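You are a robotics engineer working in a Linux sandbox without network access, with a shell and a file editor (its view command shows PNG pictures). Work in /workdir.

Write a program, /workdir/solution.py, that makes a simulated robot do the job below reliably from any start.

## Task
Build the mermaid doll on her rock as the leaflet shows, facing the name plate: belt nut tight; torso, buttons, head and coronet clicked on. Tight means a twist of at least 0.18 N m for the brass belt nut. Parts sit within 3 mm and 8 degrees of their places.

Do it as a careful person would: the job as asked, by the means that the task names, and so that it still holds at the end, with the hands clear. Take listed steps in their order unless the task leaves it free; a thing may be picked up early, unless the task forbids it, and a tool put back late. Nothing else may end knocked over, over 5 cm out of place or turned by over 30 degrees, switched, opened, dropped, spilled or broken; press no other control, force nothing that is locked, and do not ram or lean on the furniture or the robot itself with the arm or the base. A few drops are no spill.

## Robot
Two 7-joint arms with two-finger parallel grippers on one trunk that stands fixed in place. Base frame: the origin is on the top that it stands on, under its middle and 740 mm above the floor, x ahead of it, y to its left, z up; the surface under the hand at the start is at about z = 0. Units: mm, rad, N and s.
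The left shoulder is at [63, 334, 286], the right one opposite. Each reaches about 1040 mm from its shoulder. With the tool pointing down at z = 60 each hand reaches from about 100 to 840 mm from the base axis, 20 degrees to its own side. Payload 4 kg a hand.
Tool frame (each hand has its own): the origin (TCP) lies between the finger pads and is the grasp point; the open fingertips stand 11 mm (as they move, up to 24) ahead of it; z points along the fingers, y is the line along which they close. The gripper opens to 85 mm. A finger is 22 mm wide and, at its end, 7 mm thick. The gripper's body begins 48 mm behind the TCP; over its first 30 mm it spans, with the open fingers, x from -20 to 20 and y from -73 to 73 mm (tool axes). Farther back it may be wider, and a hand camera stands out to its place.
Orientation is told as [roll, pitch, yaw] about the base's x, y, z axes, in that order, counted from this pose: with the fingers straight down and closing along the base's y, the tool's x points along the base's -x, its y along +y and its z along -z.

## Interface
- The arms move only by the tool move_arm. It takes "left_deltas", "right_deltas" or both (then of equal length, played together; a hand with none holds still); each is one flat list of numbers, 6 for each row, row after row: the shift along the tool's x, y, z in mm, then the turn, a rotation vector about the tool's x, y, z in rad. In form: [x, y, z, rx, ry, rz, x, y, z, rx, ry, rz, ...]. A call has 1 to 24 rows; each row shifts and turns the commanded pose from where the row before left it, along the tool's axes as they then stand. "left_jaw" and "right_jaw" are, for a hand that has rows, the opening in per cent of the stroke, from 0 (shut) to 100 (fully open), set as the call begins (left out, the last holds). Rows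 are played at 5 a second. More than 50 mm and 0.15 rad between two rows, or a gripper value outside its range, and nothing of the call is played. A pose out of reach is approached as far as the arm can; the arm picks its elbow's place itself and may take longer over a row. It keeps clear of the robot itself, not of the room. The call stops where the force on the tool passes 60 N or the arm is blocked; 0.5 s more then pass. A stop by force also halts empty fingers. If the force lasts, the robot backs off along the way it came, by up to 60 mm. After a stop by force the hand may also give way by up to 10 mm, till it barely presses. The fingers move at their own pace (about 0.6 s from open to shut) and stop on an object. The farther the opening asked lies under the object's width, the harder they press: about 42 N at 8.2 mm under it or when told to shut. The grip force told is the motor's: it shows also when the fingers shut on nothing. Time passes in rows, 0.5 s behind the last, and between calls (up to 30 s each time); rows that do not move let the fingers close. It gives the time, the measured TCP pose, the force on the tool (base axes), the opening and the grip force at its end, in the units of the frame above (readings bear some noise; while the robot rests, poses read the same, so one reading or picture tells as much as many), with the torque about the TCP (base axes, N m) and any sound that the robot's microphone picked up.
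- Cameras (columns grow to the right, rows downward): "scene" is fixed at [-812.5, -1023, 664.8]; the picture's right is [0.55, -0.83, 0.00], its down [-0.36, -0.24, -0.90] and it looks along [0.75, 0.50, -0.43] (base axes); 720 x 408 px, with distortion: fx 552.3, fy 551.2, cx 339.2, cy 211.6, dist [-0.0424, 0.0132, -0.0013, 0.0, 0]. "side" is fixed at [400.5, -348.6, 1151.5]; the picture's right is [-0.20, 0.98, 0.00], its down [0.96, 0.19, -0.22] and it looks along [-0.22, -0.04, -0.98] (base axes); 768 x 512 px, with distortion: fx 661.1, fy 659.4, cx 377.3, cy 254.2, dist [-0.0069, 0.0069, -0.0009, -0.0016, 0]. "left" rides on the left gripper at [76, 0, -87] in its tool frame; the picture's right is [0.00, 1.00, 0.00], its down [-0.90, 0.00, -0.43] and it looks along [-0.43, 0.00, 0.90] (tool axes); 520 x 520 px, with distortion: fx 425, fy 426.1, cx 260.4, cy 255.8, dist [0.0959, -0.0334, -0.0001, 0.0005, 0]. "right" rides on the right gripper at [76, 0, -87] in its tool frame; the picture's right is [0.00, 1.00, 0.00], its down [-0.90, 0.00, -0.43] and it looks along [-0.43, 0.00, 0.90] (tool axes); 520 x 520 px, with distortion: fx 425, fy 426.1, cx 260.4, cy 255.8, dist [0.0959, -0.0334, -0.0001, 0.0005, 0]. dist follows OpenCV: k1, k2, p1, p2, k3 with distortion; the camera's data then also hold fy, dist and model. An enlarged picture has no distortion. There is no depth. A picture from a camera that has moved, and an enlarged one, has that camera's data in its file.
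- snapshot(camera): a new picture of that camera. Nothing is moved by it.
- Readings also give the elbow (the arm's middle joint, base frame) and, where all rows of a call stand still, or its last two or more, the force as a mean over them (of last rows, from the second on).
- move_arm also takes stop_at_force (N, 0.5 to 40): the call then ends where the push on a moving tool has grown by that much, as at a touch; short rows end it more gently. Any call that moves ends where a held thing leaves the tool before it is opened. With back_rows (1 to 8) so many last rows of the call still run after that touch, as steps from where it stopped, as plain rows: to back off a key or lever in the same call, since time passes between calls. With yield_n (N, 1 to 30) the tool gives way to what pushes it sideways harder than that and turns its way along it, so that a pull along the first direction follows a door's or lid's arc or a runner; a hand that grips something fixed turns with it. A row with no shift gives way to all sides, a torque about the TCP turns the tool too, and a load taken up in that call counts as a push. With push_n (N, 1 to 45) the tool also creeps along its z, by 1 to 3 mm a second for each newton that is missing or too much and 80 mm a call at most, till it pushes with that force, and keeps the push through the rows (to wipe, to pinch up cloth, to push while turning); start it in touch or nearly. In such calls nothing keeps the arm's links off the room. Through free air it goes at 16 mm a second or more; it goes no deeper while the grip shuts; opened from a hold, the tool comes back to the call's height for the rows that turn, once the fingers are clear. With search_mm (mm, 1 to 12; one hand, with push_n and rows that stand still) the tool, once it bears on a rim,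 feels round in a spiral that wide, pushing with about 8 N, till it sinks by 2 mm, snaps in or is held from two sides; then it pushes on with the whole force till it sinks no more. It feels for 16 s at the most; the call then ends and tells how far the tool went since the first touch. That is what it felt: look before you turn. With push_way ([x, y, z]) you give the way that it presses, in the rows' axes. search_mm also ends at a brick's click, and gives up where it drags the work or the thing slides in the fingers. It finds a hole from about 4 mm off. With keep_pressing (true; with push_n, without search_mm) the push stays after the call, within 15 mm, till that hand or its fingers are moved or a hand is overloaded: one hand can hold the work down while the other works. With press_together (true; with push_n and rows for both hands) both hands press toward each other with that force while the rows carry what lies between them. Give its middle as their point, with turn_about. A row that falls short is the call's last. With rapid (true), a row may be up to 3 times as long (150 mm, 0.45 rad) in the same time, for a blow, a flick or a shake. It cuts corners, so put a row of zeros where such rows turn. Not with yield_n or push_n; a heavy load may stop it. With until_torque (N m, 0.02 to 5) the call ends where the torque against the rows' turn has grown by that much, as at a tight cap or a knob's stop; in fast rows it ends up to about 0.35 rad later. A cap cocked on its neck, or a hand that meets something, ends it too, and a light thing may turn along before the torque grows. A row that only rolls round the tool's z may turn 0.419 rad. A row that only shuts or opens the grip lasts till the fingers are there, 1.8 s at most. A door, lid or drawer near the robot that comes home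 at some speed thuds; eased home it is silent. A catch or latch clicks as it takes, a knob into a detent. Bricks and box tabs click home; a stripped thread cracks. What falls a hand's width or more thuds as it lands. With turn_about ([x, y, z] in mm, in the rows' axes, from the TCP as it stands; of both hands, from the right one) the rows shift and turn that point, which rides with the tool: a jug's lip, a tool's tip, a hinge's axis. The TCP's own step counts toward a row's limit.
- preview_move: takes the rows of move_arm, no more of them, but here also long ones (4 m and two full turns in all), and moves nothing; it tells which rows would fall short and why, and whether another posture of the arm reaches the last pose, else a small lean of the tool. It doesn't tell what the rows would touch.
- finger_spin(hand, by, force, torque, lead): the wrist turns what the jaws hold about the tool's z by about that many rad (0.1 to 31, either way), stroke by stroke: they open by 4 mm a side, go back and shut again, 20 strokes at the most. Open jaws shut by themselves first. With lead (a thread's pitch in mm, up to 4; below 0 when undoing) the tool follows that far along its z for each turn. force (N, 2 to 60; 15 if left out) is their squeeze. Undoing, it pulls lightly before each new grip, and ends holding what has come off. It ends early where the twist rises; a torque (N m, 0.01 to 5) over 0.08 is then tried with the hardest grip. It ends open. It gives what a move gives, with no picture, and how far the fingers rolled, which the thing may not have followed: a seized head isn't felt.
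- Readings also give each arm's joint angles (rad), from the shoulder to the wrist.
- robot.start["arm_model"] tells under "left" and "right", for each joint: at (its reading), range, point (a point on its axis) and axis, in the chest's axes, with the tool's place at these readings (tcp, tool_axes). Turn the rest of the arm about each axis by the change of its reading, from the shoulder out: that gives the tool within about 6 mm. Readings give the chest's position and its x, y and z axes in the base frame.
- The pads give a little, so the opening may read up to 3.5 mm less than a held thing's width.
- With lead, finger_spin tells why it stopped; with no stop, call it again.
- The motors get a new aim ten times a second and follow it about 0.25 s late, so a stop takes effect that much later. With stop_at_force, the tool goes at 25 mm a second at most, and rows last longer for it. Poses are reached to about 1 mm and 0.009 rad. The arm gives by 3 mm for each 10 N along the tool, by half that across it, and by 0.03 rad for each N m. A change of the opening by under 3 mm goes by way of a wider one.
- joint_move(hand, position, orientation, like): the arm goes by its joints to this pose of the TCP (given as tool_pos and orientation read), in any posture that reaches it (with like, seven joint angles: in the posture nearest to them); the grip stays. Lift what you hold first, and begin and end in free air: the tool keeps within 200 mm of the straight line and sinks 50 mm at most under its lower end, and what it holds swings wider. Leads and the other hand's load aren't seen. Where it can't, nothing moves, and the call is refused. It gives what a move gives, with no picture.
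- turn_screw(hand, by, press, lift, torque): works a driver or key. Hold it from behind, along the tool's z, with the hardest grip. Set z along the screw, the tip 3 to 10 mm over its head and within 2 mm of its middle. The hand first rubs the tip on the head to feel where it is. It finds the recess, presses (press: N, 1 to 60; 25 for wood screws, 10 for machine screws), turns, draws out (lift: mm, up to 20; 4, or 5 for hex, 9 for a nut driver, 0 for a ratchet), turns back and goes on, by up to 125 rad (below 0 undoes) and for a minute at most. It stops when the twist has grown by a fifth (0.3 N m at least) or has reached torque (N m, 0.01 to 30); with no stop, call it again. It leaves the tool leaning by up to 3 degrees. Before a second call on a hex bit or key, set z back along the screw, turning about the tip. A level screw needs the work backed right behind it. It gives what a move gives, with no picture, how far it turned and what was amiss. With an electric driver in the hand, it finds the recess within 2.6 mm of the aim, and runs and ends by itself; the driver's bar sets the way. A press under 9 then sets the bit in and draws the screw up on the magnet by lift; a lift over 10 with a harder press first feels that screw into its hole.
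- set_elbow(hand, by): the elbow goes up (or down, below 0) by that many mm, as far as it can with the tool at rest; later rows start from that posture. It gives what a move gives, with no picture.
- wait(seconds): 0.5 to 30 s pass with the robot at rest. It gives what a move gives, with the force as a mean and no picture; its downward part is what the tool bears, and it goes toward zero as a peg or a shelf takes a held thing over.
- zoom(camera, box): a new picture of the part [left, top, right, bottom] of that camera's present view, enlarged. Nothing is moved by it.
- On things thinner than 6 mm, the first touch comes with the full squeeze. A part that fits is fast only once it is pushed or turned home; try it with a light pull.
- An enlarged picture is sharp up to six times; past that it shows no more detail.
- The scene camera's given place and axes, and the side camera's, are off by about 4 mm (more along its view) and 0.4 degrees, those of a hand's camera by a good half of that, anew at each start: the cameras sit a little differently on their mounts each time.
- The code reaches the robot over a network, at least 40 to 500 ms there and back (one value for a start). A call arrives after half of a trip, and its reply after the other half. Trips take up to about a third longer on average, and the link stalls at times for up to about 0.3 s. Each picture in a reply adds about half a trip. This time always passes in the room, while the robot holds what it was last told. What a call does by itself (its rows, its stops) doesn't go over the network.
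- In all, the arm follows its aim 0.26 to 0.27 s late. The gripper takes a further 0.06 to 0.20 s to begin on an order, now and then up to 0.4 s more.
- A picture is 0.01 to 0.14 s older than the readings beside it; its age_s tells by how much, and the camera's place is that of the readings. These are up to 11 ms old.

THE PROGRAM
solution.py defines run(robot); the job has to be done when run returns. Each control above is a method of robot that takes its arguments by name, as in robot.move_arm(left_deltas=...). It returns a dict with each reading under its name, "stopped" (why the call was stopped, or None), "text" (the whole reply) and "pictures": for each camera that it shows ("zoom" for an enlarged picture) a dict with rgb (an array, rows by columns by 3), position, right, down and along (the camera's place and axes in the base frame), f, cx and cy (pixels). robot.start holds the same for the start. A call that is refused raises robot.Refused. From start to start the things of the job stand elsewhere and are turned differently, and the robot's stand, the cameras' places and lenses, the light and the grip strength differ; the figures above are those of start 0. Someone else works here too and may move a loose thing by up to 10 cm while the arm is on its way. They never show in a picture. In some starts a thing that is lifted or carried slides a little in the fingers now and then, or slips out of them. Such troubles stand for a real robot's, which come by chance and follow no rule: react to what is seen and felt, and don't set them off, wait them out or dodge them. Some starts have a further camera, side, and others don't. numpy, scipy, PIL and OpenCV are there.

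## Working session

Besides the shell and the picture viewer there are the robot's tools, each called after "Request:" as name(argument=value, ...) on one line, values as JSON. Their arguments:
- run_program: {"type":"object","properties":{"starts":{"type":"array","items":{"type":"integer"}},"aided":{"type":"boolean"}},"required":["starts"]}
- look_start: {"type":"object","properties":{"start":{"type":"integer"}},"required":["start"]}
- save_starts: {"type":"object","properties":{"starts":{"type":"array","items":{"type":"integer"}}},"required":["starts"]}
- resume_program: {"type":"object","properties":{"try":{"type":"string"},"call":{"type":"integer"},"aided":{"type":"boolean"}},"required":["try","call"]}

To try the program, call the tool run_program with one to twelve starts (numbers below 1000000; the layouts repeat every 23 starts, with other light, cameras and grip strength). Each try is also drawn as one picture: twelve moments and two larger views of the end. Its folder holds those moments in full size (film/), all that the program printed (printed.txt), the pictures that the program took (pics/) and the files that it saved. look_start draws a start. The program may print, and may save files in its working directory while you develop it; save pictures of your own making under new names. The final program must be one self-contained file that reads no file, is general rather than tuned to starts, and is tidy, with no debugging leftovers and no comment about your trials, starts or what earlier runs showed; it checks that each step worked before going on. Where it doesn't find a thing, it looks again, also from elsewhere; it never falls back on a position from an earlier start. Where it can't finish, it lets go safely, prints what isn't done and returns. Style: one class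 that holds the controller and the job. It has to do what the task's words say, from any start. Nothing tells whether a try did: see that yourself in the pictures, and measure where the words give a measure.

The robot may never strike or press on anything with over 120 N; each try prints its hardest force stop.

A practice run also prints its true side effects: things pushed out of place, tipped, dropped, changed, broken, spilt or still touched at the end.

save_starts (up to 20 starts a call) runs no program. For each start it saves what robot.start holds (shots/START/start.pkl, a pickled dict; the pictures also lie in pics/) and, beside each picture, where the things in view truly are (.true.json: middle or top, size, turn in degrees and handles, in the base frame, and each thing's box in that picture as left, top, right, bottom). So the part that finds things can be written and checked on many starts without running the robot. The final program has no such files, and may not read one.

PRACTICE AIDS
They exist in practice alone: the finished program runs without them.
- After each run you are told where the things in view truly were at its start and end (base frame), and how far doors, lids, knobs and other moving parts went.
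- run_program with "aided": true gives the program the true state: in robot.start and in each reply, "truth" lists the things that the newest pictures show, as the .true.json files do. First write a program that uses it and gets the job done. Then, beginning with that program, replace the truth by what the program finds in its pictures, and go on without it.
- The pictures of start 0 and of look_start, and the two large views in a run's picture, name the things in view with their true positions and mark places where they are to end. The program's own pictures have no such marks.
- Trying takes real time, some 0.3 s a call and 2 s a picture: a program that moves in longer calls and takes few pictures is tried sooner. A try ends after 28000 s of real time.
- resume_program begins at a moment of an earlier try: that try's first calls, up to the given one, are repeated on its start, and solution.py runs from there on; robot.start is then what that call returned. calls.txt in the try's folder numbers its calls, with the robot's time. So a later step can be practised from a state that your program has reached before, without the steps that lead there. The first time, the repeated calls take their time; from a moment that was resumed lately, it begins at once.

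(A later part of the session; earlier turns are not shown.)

```bash
cd /workdir && ls && wc -l src/*.py && cat src/70_job.py
```

```text
__pycache__
build.py
dev.py
grid.py
lc
lg
lib.py
mer.py
pics
runs
shots
solution.py
src
src_ctx5
start0
tools
   18 src/00_head.py
    9 src/01_robot.py
   15 src/02_colours.py
   64 src/03_shapes.py
   59 src/04_parts.py
   32 src/05_class.py
  119 src/10_geometry.py
  205 src/20_fit.py
  105 src/25_look.py
   96 src/30_room.py
  180 src/40_moves.py
  180 src/50_plan.py
  232 src/60_find.py
  342 src/70_job.py
 1656 total

    # ------------------------------------------------------------------ taking a part

    def see_load(self, hand, free=False):
        """Measure how a part lies between the fingers; returns the view."""
        name, held, width = self.load[hand]
        if self.opening(hand) < width - 5:
            raise Setback("the %s has slipped out" % name)
        view = self.close_up(hand, self.carry(self.tool(hand) @ held, self.clouds[name]), 8)
        pose, others = view["tool"] @ held, self.company(view, name)
        axes = view["tool"] @ self.frame(z=self.fingertip(width) - 5)
        turn = bool(PARTS[name].period)
        firm = (1, 0.5, 0.2, 1.5, 1.5, 4 * turn) if free else (0.4, 0.2, 0.1, 0.4, 0.7, turn)
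        match, slid = (self.fit([view], self.shapes[name], pose, spread, reach, others, axes)
                       for spread, reach in ((firm, 2), ((2, 0.4, 3, 1, 6, 3 * turn), 7)))
        if slid.score > match.score + 0.07:
            match = slid
        self.load[hand] = Load(name, np.linalg.inv(view["tool"]) @ match.pose, width)
        self.aim[hand] = view["tool"]
        return view

    def grasp(self, name, choice):
        """Come down on a part, looking on the way, and shut the fingers on it."""
        _, hand, grip, width = choice
        planned = self.poses[name]
        self.use(hand)
        self.travel(hand, self.shifted(self.upright(planned) @ grip, UP * 70), width + 12)
        for height, doubt in ((14, 12), (0, 3)):
            match, view = self.examine(hand, name, self.poses[name], doubt, (0, -10, 10)[:len(self.turns(name, 12))])
            if match.score < SEEN:
                self.lose(name, *["tray"] * (name in ON_TRAY and name not in self.taken))
                raise Setback("the %s is not where it was" % name)
            self.poses[name] = match.pose
            if np.linalg.norm(self.carry(match.pose - planned, self.clouds[name]), axis=1).mean() > 7:
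                raise Setback("the %s has moved" % name)
            self.aim[hand] = view["tool"]
            goal = self.shifted(self.upright(match.pose) @ grip, UP * height)
            level = self.shifted(goal, UP * max(view["tool"][2, 3] - goal[2, 3] - 8, 0))
            self.check(self.move(hand, level, goal, step=5 if height else 3, stop_at_force=7, rest=1))
        self.jaws(hand, 0)
        if abs(self.opening(hand) + 0.5 - width) > 3.5:
            raise Setback("the fingers did not shut on the %s" % name)
        held = np.linalg.inv(self.tool(hand)) @ self.poses.pop(name)
        self.load[hand] = Load(name, self.shifted(held, [0, -(held @ grip)[1, 3], 0]), width)
        self.taken.add(name)
        if name in self.mounted:
            self.mounted.remove(name)
        self.see_load(hand, free=True)

    def let_go(self, hand, rise):
        """Open the fingers a little and draw them up; returns where the part was let go."""
        name, held, width = self.load[hand]
        pose = self.tool(hand) @ held
        self.jaws(hand, self.opening(hand) + 8)
        self.load[hand] = None
        self.poses[name] = pose
        self.check(self.move(hand, *(self.shifted(self.aim[hand], UP * by) for by in (20, max(rise, 25))),
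                             step=(6, 25)))
        return pose

    def slide(self, name):
        """Shift a part over the table, just clear of it, to where it is easier to take."""
        choice, place = self.choose_slide(name)
        if choice is None:
            return
        shift, hand = place[:3, 3] - self.poses[name][:3, 3], choice.hand
        self.grasp(name, choice)
        start = self.aim[hand]
        self.check(self.move(hand, self.shifted(start, UP * 3), self.shifted(start, shift + UP * 3), step=(2, 5),
                             stop_at_force=8))
        self.rise(hand, -3.5, step=1, stop_at_force=3)
        pose = self.let_go(hand, 70)
        self.poses[name] = self.frame(*pose[:2, 3], 0, self.yaw_of(pose))

    def take(self, name):
        """Get a part into a hand, with a grip in which it can be fitted."""
        if name in ON_TRAY and name not in self.taken and "tray" not in self.poses:
            self.search("tray")
        if name not in self.poses:
            self.search(name)
        choice = self.choose(name, self.poses[name])
        if (choice is None or choice.cost > 36) and self.poses[name][2, 3] < 3:
            self.slide(name)
            choice = self.choose(name, self.poses[name])
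        if choice is None:
            raise Setback("there is no free grip on the %s" % name)
        self.grasp(name, choice)
        hand, hang = choice.hand, -min(self.clouds[name][:, 2].min(), 0)
        self.check(self.rise(hand, 18, step=3, stop_at_force=12))
        self.check(self.rise(hand, 55 + hang / 2, step=20))

    # ------------------------------------------------------------------ fitting a part

    def see_doll(self, hand, *unsure):
        """Measure where the rock now stands with all that is on it; unsure parts don't count."""
        doll = {name: self.poses[name] for name in ("rock", *self.mounted)}
        sure = {name: pose for name, pose in doll.items() if name not in unsure}
        points = np.vstack([self.carry(pose, self.clouds[name][::5]) for name, pose in doll.items()])
        view = self.close_up(hand, points, 3)
        rock, others = doll["rock"], self.company(view, *sure)
        match = self.fit([view], self.merged(rock, sure), rock, (2, 2, 0, 0, 0, 1), 4, others)
        if match.score < SEEN:
            self.lose(*doll)
            raise Setback("the rock is not where it was")
        self.poses.update({name: match.pose @ np.linalg.inv(rock) @ pose for name, pose in doll.items()})

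    def peg_of(self, name):
        """The pieces of its host's shape that a part goes over."""
        part = PARTS[name]
        return [piece for piece in self.shapes[part.host] if piece["colour"] in ("brass", "wood")
                and np.linalg.norm(piece["middle"][:2] - part.place[:2]) < 3]

    def see_peg(self, hand, name):
        """Measure a part's host and then its peg alone."""
        part = PARTS[name]
        seat, host = self.seat(name), self.poses[part.host]
        view = self.close_up(hand, self.carry(seat, [[0, 0, max(part.peg - 45, -8)], [0, 0, part.peg]]), 38)
        others = self.company(view, part.host)
        if part.host != "rock":
            host = self.fit([view], self.shapes[part.host], host, (0.7, 0.7, 0, 0, 0, 1), 2, others).pose
        peg = self.peg_of(name)
        rest = [piece for piece in self.shapes[part.host] if all(piece is not other for other in peg)]
        self.poses[part.host] = self.fit([view], peg, host, (0.6, 0.6, 0, 0, 0, 0), 2, others + [(rest, host)]).pose

    def sight_height(self, name, tool):
        """How far above its seat a held part must be for the camera to see the tip of its peg."""
        seat, peg = self.seat(name), PARTS[name].peg
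        eye = self.carry(tool, CAMERA[:3, 3])
        for height in peg + np.arange(30, 110, 10):
            view = dict(pose=self.frame(*eye + UP * height), f=1.0, centre=np.zeros(2))
            view["pose"] = view["pose"] @ POINTING_DOWN
            view["inverse"] = np.linalg.inv(view["pose"])
            pixels = self.project(view, self.carry(seat, [[0, 0, peg + 8]]))
            if self.first_hits(view, pixels, [(self.shapes[name], self.shifted(seat, UP * height))])[1][0] < 0:
                return height
        return peg + 70

    def lower(self, hand, goal, peg):
        """Look at a held part and bring it down to a goal until it touches; returns how far above it stays."""
        here = self.see_load(hand)["tool"]
        tool = goal @ np.linalg.inv(self.load[hand].pose)
        way = here[2, 3] - tool[2, 3]
        marks = [(way - 0.7, 1.5), (way - 7, 1.0), (peg - 30, 2.0), (6, 5.0)]
        marks = [(height, step) for k, (height, step) in enumerate(marks)
                 if 0 < height < min([way] + [mark[0] for mark in marks[:k]])] + [(-1, 1.5)]
        self.move(hand, *(self.shifted(tool, UP * height) for height, _ in marks), step=[step for _, step in marks],
                  stop_at_force=6)
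        return self.tool(hand)[2, 3] - tool[2, 3]

    def insert(self, hand, goal, peg, enough):
        """Lower a part onto its peg; where it bears on the tip or a step, try again a little to one side."""
        centre, lowest, tries, free = np.zeros(3), peg, 0, self.force(hand)
        for _ in range(24):
            offset = centre + PECKS[tries] * (1 if lowest > peg - 3 else 0.7)
            left = self.lower(hand, self.shifted(goal, offset), peg)
            if left < enough or self.clicked:
                return
            tries += 1
            if left < lowest - 3:
                centre, lowest, tries = offset, left, 0
            if tries == len(PECKS):
                break
            self.rise(hand, 2.5, step=2.5, rest=3)
            side = (self.force(hand) - free) * [1, 1, 0]
            if np.linalg.norm(side) > 1.3:
                centre, tries = offset + side * (0.7 / np.linalg.norm(side) + 0.15), 0
        raise Setback("the %s does not go down on its peg" % self.load[hand].name)

    def press(self, hand, name):
        """Press down, harder each time, until there is a click."""
        for force in (14, 24, 36):
            if not self.clicked:
                self.rise(hand, -force / 3 - 6, step=1.2, stop_at_force=force)
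        if self.clicked:
            self.fast.add(name)

    def put(self, hand):
        """Bring the part that a hand holds down on its peg and let it go."""
        name, held, width = self.load[hand]
        part, grip = PARTS[name], np.linalg.inv(held)
        points, now = self.around(name, self.seat(name)), np.linalg.inv(self.aim[hand])
        cost, _, spin = min((self.ending(hand, name, spin @ grip, width, self.seat(name), points, 0)
                             + 1.2 * np.linalg.norm(self.untwist(now @ self.seat(name) @ spin @ grip)[3:]), k, spin)
                            for k, spin in enumerate(self.spins(name)))
        if cost == np.inf:
            raise Setback("the %s can't be fitted with this grip" % name)
        fall, tool = self.fall(name, grip, width), self.seat(name) @ spin @ grip
        self.use(hand)
        self.travel(hand, self.shifted(tool, UP * self.sight_height(name, tool)))
        self.see_doll(hand)
        self.see_peg(hand, name)
        goal, self.clicked = self.seat(name) @ spin, False
        for height in (12, 3):
            self.see_load(hand)
            tool = self.shifted(goal, UP * (part.peg + height)) @ np.linalg.inv(self.load[hand].pose)
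            level = self.shifted(tool, UP * max(self.aim[hand][2, 3] - tool[2, 3] - 4, 0))
            self.check(self.move(hand, level, tool, step=(5, 5 if height > 3 else 2), stop_at_force=7, rest=3))
        enough = 9 if part.fixing == "thread" else min(4.5, 0.55 * part.peg) + min(fall, 10)
        self.insert(hand, self.shifted(goal, UP * fall), part.peg - fall, enough)
        if part.fixing == "click":
            self.press(hand, name)
        self.mounted.append(name)
        self.let_go(hand, part.peg - fall + 25)

    # ------------------------------------------------------------------ checking a part and putting it right

    def inspect(self, name):
        """Measure a part on its peg: how far it stands above its seat and how far it is turned."""
        part, shape, hand = PARTS[name], self.shapes[name], self.hand
        top = max(int(self.poses[name][2, 3] - self.seat(name)[2, 3]), 0)
        self.go_and_see(hand, self.middle(name, self.seat(name)), 190 + 0.6 * part.peg, (0, 15, -12, -25))
        self.see_doll(hand, name)
        seat = self.seat(name)
        view = self.close_up(hand, np.vstack([self.carry(self.shifted(seat, UP * height), self.clouds[name])
                                              for height in (0, top)]), 10)
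        others, spread = self.company(view, name), (0.5, 0.5, 3, 1.5, 1.5, 8 * bool(part.period))
        match = self.fit([view], shape, seat, spread, 4, others)
        if match.score < 1.6 * SEEN:
            turns = (0, -14, 14, -28, 28, -42, 42) if part.period else (0,)
            starts = [self.shifted(self.turned(seat, turn), UP * height)
                      for height in range(0, top + 12, 6) for turn in turns[:3 if height else None]]
            match = self.best([match] + [self.fit([view], shape, start, spread, 4, others) for start in starts])
        self.poses[name] = match.pose
        if match.score < SEEN:
            self.mounted.remove(name)
            self.lose(name)
            raise Setback("the %s is not on its peg" % name)
        height = match.pose[2, 3] - seat[2, 3]
        if height < SEATED:
            self.poses[name] = self.fit([view], shape, self.frame(*seat[:3, 3], self.yaw_of(match.pose)),
                                        (0.4, 0.4, 0, 0, 0, spread[5]), 2, others).pose
        return height, self.wrap(self.yaw_of(self.poses[name]) - self.yaw_of(seat), part.period) if part.period else 0

    def push_down(self, name):
        """Push a part home with a fingertip on either side of its peg."""
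        part, cloud, seat = PARTS[name], self.clouds[name], self.seat(name)
        opening = 0 if part.fixing else 21 if name == "necklace" else 13
        out = np.hypot(cloud[:, 0], cloud[:, 1])
        top = cloud[(out >= opening / 2) & (out < opening / 2 + 9), 2].max()
        high = self.frame(*seat[:2, 3], self.poses[name][2, 3], self.yaw_of(self.poses[name]))
        low = self.shifted(high, UP * (seat[2, 3] - high[2, 3]))
        hand, tip = self.choose_poke(name, (0, 0, top), opening, [high, low])
        over = self.shifted(low @ tip, UP * (max(part.peg, cloud[:, 2].max()) - top + 25))
        self.use(hand)
        self.travel(hand, over, opening)
        self.clicked = False
        self.move(hand, self.shifted(high @ tip, UP * 6), self.shifted(low @ tip, UP * 6),
                  self.shifted(low @ tip, UP * -4), step=(5, 3, 1.5), stop_at_force=8)
        if part.fixing == "click":
            self.press(hand, name)
        self.rise(hand, 10, step=5)
        self.check(self.move(hand, over, step=20))

    def turn_fin(self, turn):
        """Nudge the fin round the rod by this turn, with shut fingers between its lobes."""
        pose, seat, way = self.poses["fin"], self.seat("fin"), np.sign(turn)
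        hand, tip = self.choose_poke("fin", (0, -66, 3), 0, [pose, seat], clear=2.5)
        slack = next((slack for slack in range(25)
                      if self.hand_gap(self.frame(yaw=way * slack) @ tip, 0, self.clouds["fin"]) < 0.5), 0)
        self.use(hand)
        self.travel(hand, self.shifted(pose @ tip, UP * 45), 0)
        self.check(self.move(hand, pose @ tip, step=4, stop_at_force=6, rest=1))
        arc = [self.turned(pose, step) @ tip for step in np.linspace(0, turn + way * slack, 6)[1:]]
        self.move(hand, *arc, step=1.5, stop_at_force=6, rest=2)
        self.check(self.move(hand, seat @ tip, self.shifted(seat @ tip, UP * 45), step=(3, 10)))

    def tighten(self):
        """Spin the nut down its thread until the twist rises."""
        seat = self.seat("nut")
        hand, tip = self.choose_poke("nut", (0, 0, 5), PARTS["nut"].grips[0].width + 8, [seat], tilts=(0,))
        self.use(hand)
        self.travel(hand, self.shifted(seat @ tip, UP * 50), PARTS["nut"].grips[0].width + 8)
        for _ in range(4):
            self.check(self.move(hand, seat @ tip, step=4, stop_at_force=7, rest=2))
            reply = self.call("finger_spin", hand=hand, by=20, force=20, torque=NUT_TORQUE, lead=1)
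            self.aim[hand] = self.tool(hand)
            tip = self.turned(tip, self.yaw_of(self.aim[hand] @ np.linalg.inv(seat @ tip)))
            if "twist" in (reply["stopped"] or ""):
                self.fast.add("nut")
                break
        self.check(self.rise(hand, 50, step=10))

    def add(self, name):
        """Take a part, fit it, check it and put right what is amiss."""
        part = PARTS[name]
        if "rock" not in self.poses:
            self.search("rock")
        for mending in range(5):
            if name not in self.mounted:
                if not self.load[self.hand]:
                    self.take(name)
                self.put(self.hand)
            height, turn = self.inspect(name)
            if part.fixing == "thread" and height < 10 and (name not in self.fast or height > SEATED):
                self.tighten()
            elif height > SEATED or part.fixing and name not in self.fast:
                self.push_down(name)
            elif abs(turn) < (3 if name == "fin" else 4.5):
                self.fitted.append(name)
                return
            elif name == "fin":
                self.turn_fin(-turn)
            else:
                self.take(name)
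        raise Setback("the %s does not sit right" % name)

    def recover(self):
        """After a setback, draw the hand up into free air and note a part that has left it."""
        hand, load = self.hand, self.load[self.hand]
        if load and self.opening(hand) < load.width - 5:
            self.missing[load.name] = self.tool(hand) @ load.pose
            self.load[hand] = None
        if not self.load[hand]:
            self.jaws(hand, min(self.opening(hand) + 9, STROKE))
        if self.aim[hand][2, 3] < 200:
            self.rise(hand, 60, step=5, stop_at_force=15, rest=2)
        self.aim[hand] = self.tool(hand)

    def attempt(self, step, *arguments):
        """Try a step several times; returns whether it was done."""
        for _ in range(6):
            try:
                step(*arguments)
                return True
            except Setback as setback:
                print("Setback: %s." % setback)
                self.recover()
        return False

    def build(self):
        if self.fitted or self.attempt(self.survey):
            for name in PARTS:
                if name not in self.fitted and not self.attempt(self.add, name):
                    break
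        for hand in HANDS:
            self.attempt(self.park, hand)
        left = [name for name in PARTS if name not in self.fitted]
        print("Not done: %s." % ", ".join(left) if left else "The mermaid is built.")


def run(robot):
    MermaidBuilder(robot).build()
```

```bash
cd /workdir && cat src/04_parts.py src/50_plan.py
```

```text
# A grip: the point between the pads in the part's frame, the part's width there, the turns of the line along
# which the fingers may close (0 is the part's y), and how far the hand may lean.
Grip = namedtuple("Grip", "place width closings tilt", defaults=[90])
ANY_WAY = tuple(range(0, 360, 15))
ALONG_X, ALONG_Y = (90, 270), (0, 180)
NEAR_X = tuple(turn for turn in ANY_WAY if 45 <= turn % 180 <= 135)
PLANT_GRIPS = [Grip((0, 0, 6), 21, ANY_WAY), Grip((0, 0, 11), 20.5, ANY_WAY)]
# A part, in the leaflet's order. host and place: where it ends; peg: how far it slides on; period: the turn that
# leaves it looking the same (0: round); tilt: how far the hand may lean while fitting it; fixing: what holds it;
# grips: the one for fitting it, then any that will do for shifting it.
Part = namedtuple("Part", "shape host place peg period tilt fixing grips")
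PARTS = {
    "urchin": Part("urchin", "rock", (70, -30, 28), 10, 0, 26, None, [Grip((0, 0, 8), 30, ANY_WAY)]),
    "starfish": Part("starfish", "rock", (-70, -30, 28), 10, 72, 12, None, [Grip((5, 0, 1.5), 40, ALONG_Y)]),
    "seaweed": Part("seaweed", "rock", (72, 22, 28), 10, 360, 26, None, PLANT_GRIPS),
    "coral": Part("coral", "rock", (-72, 22, 28), 10, 360, 26, None, PLANT_GRIPS),
    "fin": Part("fin", "rock", (0, 0, 28), 149, 360, 34, None,
                [Grip((0, 0, 4.2), 26, NEAR_X), Grip((0, -20.6, 5), 67, ALONG_Y, 12),
                 Grip((25, -49, 5), 30, (120, 300), 26), Grip((-25, -49, 5), 30, (60, 240), 26)]),
    "purple tail section": Part("purple", "rock", (0, 0, 40), 137, 0, 39, None, [Grip((0, 0, 19), 33, ANY_WAY)]),
    "blue tail section": Part("blue", "rock", (0, 0, 64), 113, 0, 39, None, [Grip((0, 0, 19), 42, ANY_WAY)]),
    "teal tail section": Part("teal", "rock", (0, 0, 88), 89, 0, 39, None, [Grip((0, 0, 19), 50, ANY_WAY)]),
    "green tail section": Part("green", "rock", (0, 0, 112), 65, 0, 39, None, [Grip((0, 0, 19), 54, ANY_WAY)]),
    "frill": Part("frill", "rock", (0, 0, 136), 41, 0, 12, None, [Grip((0, 0, 5), 56, ANY_WAY)]),
    "nut": Part("nut", "rock", (0, 0, 146), 31, 0, 0, "thread", [Grip((0, 0, 11), 28, ANY_WAY)]),
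    "torso": Part("torso", "rock", (0, 0, 159.5), 17.5, 360, 12, "click",
                  [Grip((0, -0.5, 42), 29.5, ALONG_Y), Grip((0, 0, 13), 31.5, ALONG_X)]),
    "right arm": Part("right arm", "torso", (-28, 0, 44.5), 15.5, 360, 26, None,
                      [Grip((-3, 0, 5), 16, ALONG_Y), Grip((-16, 0, -15), 10.5, ANY_WAY)]),
    "left arm": Part("left arm", "torso", (28, 0, 44.5), 15.5, 360, 26, None,
                     [Grip((3, 0, 5), 16, ALONG_Y), Grip((16, 0, -15), 10.5, ANY_WAY)]),
    "right button": Part("button", "torso", (-28, 0, 54.3), 6, 0, 12, "click", [Grip((0, 0, 5), 16, ANY_WAY)]),
    "left button": Part("button", "torso", (28, 0, 54.3), 6, 0, 12, "click", [Grip((0, 0, 5), 16, ANY_WAY)]),
    "necklace": Part("necklace", "torso", (0, 0, 56), 23.6, 30, 12, None, [Grip((0, 0, 3), 27, (15,))]),
    "head": Part("head", "torso", (0, 0, 64), 15.6, 360, 12, "click",
                 [Grip((0, 0, 25), 40.5, range(45, 136, 15)), Grip((0, 0, 24), 41, ANY_WAY)]),
    "wig": Part("wig", "head", (0, 0, 45), 16, 360, 26, None, [Grip((0, 0, -19), 56, ALONG_X)]),
    "coronet": Part("coronet", "head", (0, 0, 47), 14, 45, 12, "click", [Grip((0, 0, 7), 20, (0, 15, 30))]),
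}
# Where the parts that come on the tray lie in its frame.
ON_TRAY = {
    "torso": (-66.5, 0, 8), "head": (0, 0, 8), "wig": (62.7, 0, 75), "right arm": (-34.6, 89.5, 76),
    "left arm": (24.4, 89.5, 76), "right button": (-82, -84.6, 8), "left button": (-42.8, -84.6, 8),
    "necklace": (10.2, -84.6, 8), "coronet": (62.7, -84.6, 8),
}
HANGING = ("right arm", "left arm", "wig")  # the parts that can't stand
FACE = ("iris", "lips", "rouge")
# How the hand may lean for a standing part and for a tipped one; above 0 the camera's side is the lower.
TILTS = (0, -12, 12, -26, 24, -32, 34, -38, 39)
STEEP = (0, -15, 15, -30, 30, -42, 41, 47, -52, -60)
TIPPED = 8  # the least lean of a part that doesn't count as standing
SEEN = 0.33  # the least score of a fit that counts as seeing a thing
SEATED = 2.8  # the most that a part may be measured above its seat
NUT_TORQUE = 0.25
# Where round its aim a part is tried that bears on the tip of its peg.
PECKS = [radius * np.array([np.cos(turn), np.sin(turn), 0]) for radius, count in ((0, 1), (1.4, 6), (2.6, 8))
         for turn in np.arange(count) * 2 * np.pi / count]

    # ------------------------------------------------------------------ choosing a grip

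    def pinch(self, point, heading, tilt, width):
        """The tool's pose for a grip at a point, whose z is its height over what the part lies on."""
        (x, y, z), sin, cos = point, np.sin(np.radians(abs(tilt))), np.cos(np.radians(tilt))
        floor = min(0.5 * z - 1.5, 1.2) if z > 0 else -np.inf
        corner = z - 11 * sin - 8 * cos
        if abs(z) > 4:
            cross = min(8 * sin / cos + max(floor - corner, 0) * sin, 5.5 + 0.3 * max(abs(tilt) - 34, 0), 10)
        else:
            cross = min(0.5 * abs(tilt), 9.5)
        tip = self.frame(x, y, max(corner, floor) + (11 - cross) * sin, heading, -tilt) @ POINTING_DOWN
        return tip @ self.frame(-np.sign(tilt) * cross, 0, -self.fingertip(width))

    def grips(self, name, pose, tilt, every):
        """Poses of the tool at this tilt in the frame of a part that lies at this pose, each with the part's width."""
        part, cloud, tipped = PARTS[name], self.clouds[name], self.is_tipped(pose)
        lie = self.shifted(pose, -UP * self.carry(pose, cloud)[:, 2].min()) if tipped else np.eye(4)
        for place, width, closings, most in part.grips[:None if every else 1]:
            for spin, closing in itertools.product(self.spins(name) if part.period else [np.eye(4)], closings):
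                x, y, z = (lie @ spin @ self.frame(yaw=closing))[:3, 1]
                if abs(z) < 0.2 and abs(tilt) <= most:
                    tool = self.pinch(self.carry(lie @ spin, place), np.degrees(np.arctan2(-x, y)), tilt, width)
                    grip = np.linalg.inv(lie) @ tool
                    if self.hand_gap(grip, width, cloud) > -0.75:
                        yield grip, width

    def seat(self, name):
        """Where a part is to end."""
        part = PARTS[name]
        place = self.carry(self.poses[part.host], part.place)
        return self.frame(*place, self.yaw_of(self.poses["torso" if name.endswith("arm") else "rock"]))

    def strain(self, hand, pose):
        """A cost for coming near the ends of the joints' ranges."""
        angles = np.abs(self.posture(hand, pose))
        return 25 * np.maximum([angles[6] - 2.4, angles[5] - 1.8, 0.3 - angles[5], angles[3] - 2.25, 0.7 - angles[3],
                                angles[4] - 1.1, angles[0] - 1.7], 0).sum()

    def is_barred(self, hand, pose):
        return any(other == hand and np.linalg.norm(barred[:2, 3] - pose[:2, 3]) < 25
                   and np.linalg.norm(barred[:3, :3] - pose[:3, :3]) < 0.5 for other, barred in self.barred)

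    def awkwardness(self, hand, pose, opening, rise, points, spare=1):
        """What it costs to come straight down to a pose from so far above it."""
        if spare and self.is_barred(hand, pose):
            return np.inf
        least = np.inf
        for height in np.linspace(0, rise, 2 + int(rise / 45)):
            least = min(least, self.gap(hand, self.shifted(pose, UP * height), opening, points, spare))
            if least < (2.3 if spare else -2):
                return np.inf
        return 60 / max(least, 0.3) + self.strain(hand, pose)

    def fall(self, name, grip, width):
        """How far above its seat a part must be let go for its rod to stay clear of the hand."""
        peg = PARTS[name].peg
        for height in range(30, int(peg) + 4, 3):
            if self.hand_gap(grip, width + 8, UP[None] * height) < 7:
                return max(peg + 3 - height, 0)
        return 0

    def around(self, name, pose):
        """Points on the other things near a part at this pose, without the peg that goes through it."""
        points = self.obstacles(name)
        out = np.linalg.norm(points[:, :2] - pose[:2, 3], axis=1)
        return points[(out > 4) & (out < 330)]

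    def spins(self, name):
        """The turns about its own axis that leave a part looking the same."""
        return [self.frame(yaw=turn) for turn in range(0, 360, PARTS[name].period or 15)]

    def ending(self, hand, name, grip, width, goal, points, spare=1):
        """What it costs to bring a part, gripped so, down on its peg."""
        fall = self.fall(name, grip, width)
        return (self.awkwardness(hand, self.shifted(goal @ grip, UP * fall), width + 8, PARTS[name].peg - fall + 40,
                                 points, spare) + fall * (0.4 if PARTS[name].period else 0.02))

    def takes(self, name, pose, hand, tilt, every=False):
        """The ways for a hand at this tilt to take a part that lies at this pose."""
        points = self.around(name, pose)
        for grip, width in self.grips(name, pose, tilt, every):
            cost = self.awkwardness(hand, pose @ grip, width + 12, 70, points)
            if cost < np.inf:
                cost += 0.35 * abs(tilt) + 3 * (tilt > 0) + 3 * (hand != self.hand)
                yield Choice(cost + 8 * (width != PARTS[name].grips[0].width), hand, grip, width)

    def all_takes(self, name, tilts, every):
        """The ways for either hand to take a part from where it lies, the handiest first."""
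        return sorted((choice for tilt, hand in itertools.product(tilts, HANDS)
                       for choice in self.takes(name, self.poses[name], hand, tilt, every)),
                      key=lambda choice: choice.cost)

    def choose(self, name, pose):
        """The best way to take a part from this pose and fit it with the same grip, or None."""
        goal, best, tipped, endings = self.seat(name), None, self.is_tipped(pose), {}
        points = self.around(name, goal)
        tilts = STEEP * (name in HANGING) if tipped else [tilt for tilt in TILTS if abs(tilt) <= PARTS[name].tilt]
        for tilt, hand in itertools.product(tilts, HANDS):
            if best and 0.35 * abs(tilt) + 4 > best.cost:
                continue
            for choice, spin in itertools.product(self.takes(name, pose, hand, tilt, tipped), self.spins(name)):
                grip = spin @ choice.grip
                key = (hand, choice.width, *grip[:3, :3].round(2).ravel() + 0.0)
                if key not in endings:
                    endings[key] = self.ending(hand, name, grip, choice.width, goal, points)
                swing = abs(self.wrap(self.yaw_of(goal @ spin) - self.yaw_of(pose)))
                cost = choice.cost + endings[key] + 0.02 * swing + tipped * (self.lean_of(grip @ POINTING_DOWN) / 14) ** 2
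                if cost < (best.cost if best else np.inf):
                    best = choice._replace(cost=cost)
        return best

    def clearance(self, name, pose, points):
        """The least level distance of a part at this pose from other things and from the room."""
        own = self.carry(pose, self.clouds[name])
        low = points[points[:, 2] < own[:, 2].max() + 10]
        return min(self.room_gap(own), cKDTree(own[:, :2]).query(low[:, :2], distance_upper_bound=60)[0].min(initial=60))

    def choose_slide(self, name):
        """A grip with which a part can be slid over the table to a handier place, and that place."""
        pose, points = self.poses[name], self.around(name, self.poses[name])
        takes = self.all_takes(name, TILTS, True)
        least = min(self.clearance(name, pose, points) - 0.5, 6)
        for length in (50, 90, 130, 170):
            found = []
            for heading in np.radians(np.arange(0, 360, 20)):
                way = self.line(pose, self.shifted(pose, length * np.r_[np.cos(heading), np.sin(heading), 0]), 10)
                if all(self.clearance(name, step, points) > least for step in way[1:]):
                    found.append((self.clearance(name, way[-1], points), heading, way))
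            for _, _, way in sorted(found, reverse=True)[:6]:
                choice = next((choice for choice in takes if all(
                    self.gap(choice.hand, step @ choice.grip, choice.width + 12, points) > 2 for step in way)), None)
                after = choice and self.choose(name, way[-1])
                if after and after.cost < 36:
                    return choice, way[-1]
        return None, None

    def rightings(self, name, grip, width):
        """Ways to set down a part gripped so, the most upright first: a cost, the tool's tilt and its height."""
        held, tilts = np.linalg.inv(grip), np.arange(-72, 46, 3)
        ups = np.array([-np.sin(np.radians(tilts)), 0 * tilts, -np.cos(np.radians(tilts))])
        leans = np.degrees(np.arccos(np.clip(held[:3, 2] @ ups, -1, 1)))
        foot = (self.carry(held, self.clouds[name]) @ ups).min(0)
        drops = np.maximum(foot - (self.hand_corners(np.eye(4), width + 8) @ ups).min(0) + 1, 0)
        costs = np.abs(leans - 85 * (name in HANGING)) + (tilts / 14) ** 2 + 1.5 * drops
        return sorted(np.c_[costs, tilts, drops - foot][drops < 11].tolist())

    def choose_place(self, hand):
        """The tool's pose for setting a held part down on a free spot of the table, as upright as can be."""
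        name, held, width = self.load[hand]
        points, now = self.obstacles(), self.aim[hand][:3, 3]
        spots = self.carry(self.room, list(itertools.product(range(-380, 421, 50), range(-230, 121, 50), [0])))
        spots = [spot for spot in spots[cKDTree(points[:, :2]).query(spots[:, :2])[0] > 65]
                 if self.room_gap(spot[None]) > 80]
        for _, tilt, height in self.rightings(name, np.linalg.inv(held), width):
            found = []
            for spot, heading in itertools.product(spots, range(0, 360, 20)):
                tool = self.frame(*spot[:2], height, heading, -tilt) @ POINTING_DOWN
                cost = self.awkwardness(hand, tool, width + 8, 44, points[np.abs(points - spot)[:, :2].max(1) < 330])
                if cost < np.inf and self.gap(hand, tool @ self.frame(z=-40), width + 8, points) > 3:
                    found.append((cost + 0.02 * np.linalg.norm(spot - now), len(found), tool))
            tools = [tool for _, _, tool in sorted(found)[:25]]
            if tools:
                return next((tool for tool in tools if self.choose(name, tool @ held)), tools[0])
        raise Setback("there is no free place for the %s" % name)

    def choose_poke(self, name, place, opening, poses, clear=-np.inf, tilts=TILTS):
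        """The handiest hand, and tool pose in a part's frame, that keep the fingertips at a place at these poses."""
        points, best = self.obstacles(name), Choice(np.inf, None, None, opening)
        for tilt, heading, hand in itertools.product(tilts, ANY_WAY, HANDS):
            cost = 0.35 * abs(tilt) + 3 * (hand != self.hand)
            tip = self.frame(*place, heading, -tilt) @ POINTING_DOWN
            tip = tip @ self.frame(-7 * np.sign(tilt), 0, -self.fingertip(opening))
            if cost + 2 * len(poses) < best.cost and self.hand_gap(tip, opening, self.clouds[name]) > clear:
                cost += sum(self.awkwardness(hand, pose @ tip, opening, 45, points) for pose in poses)
                if cost < best.cost:
                    best = Choice(cost, hand, tip, opening)
        if best.hand is None:
            raise Setback("the fingertips can't get at the %s" % name)
        return best.hand, best.grip
```

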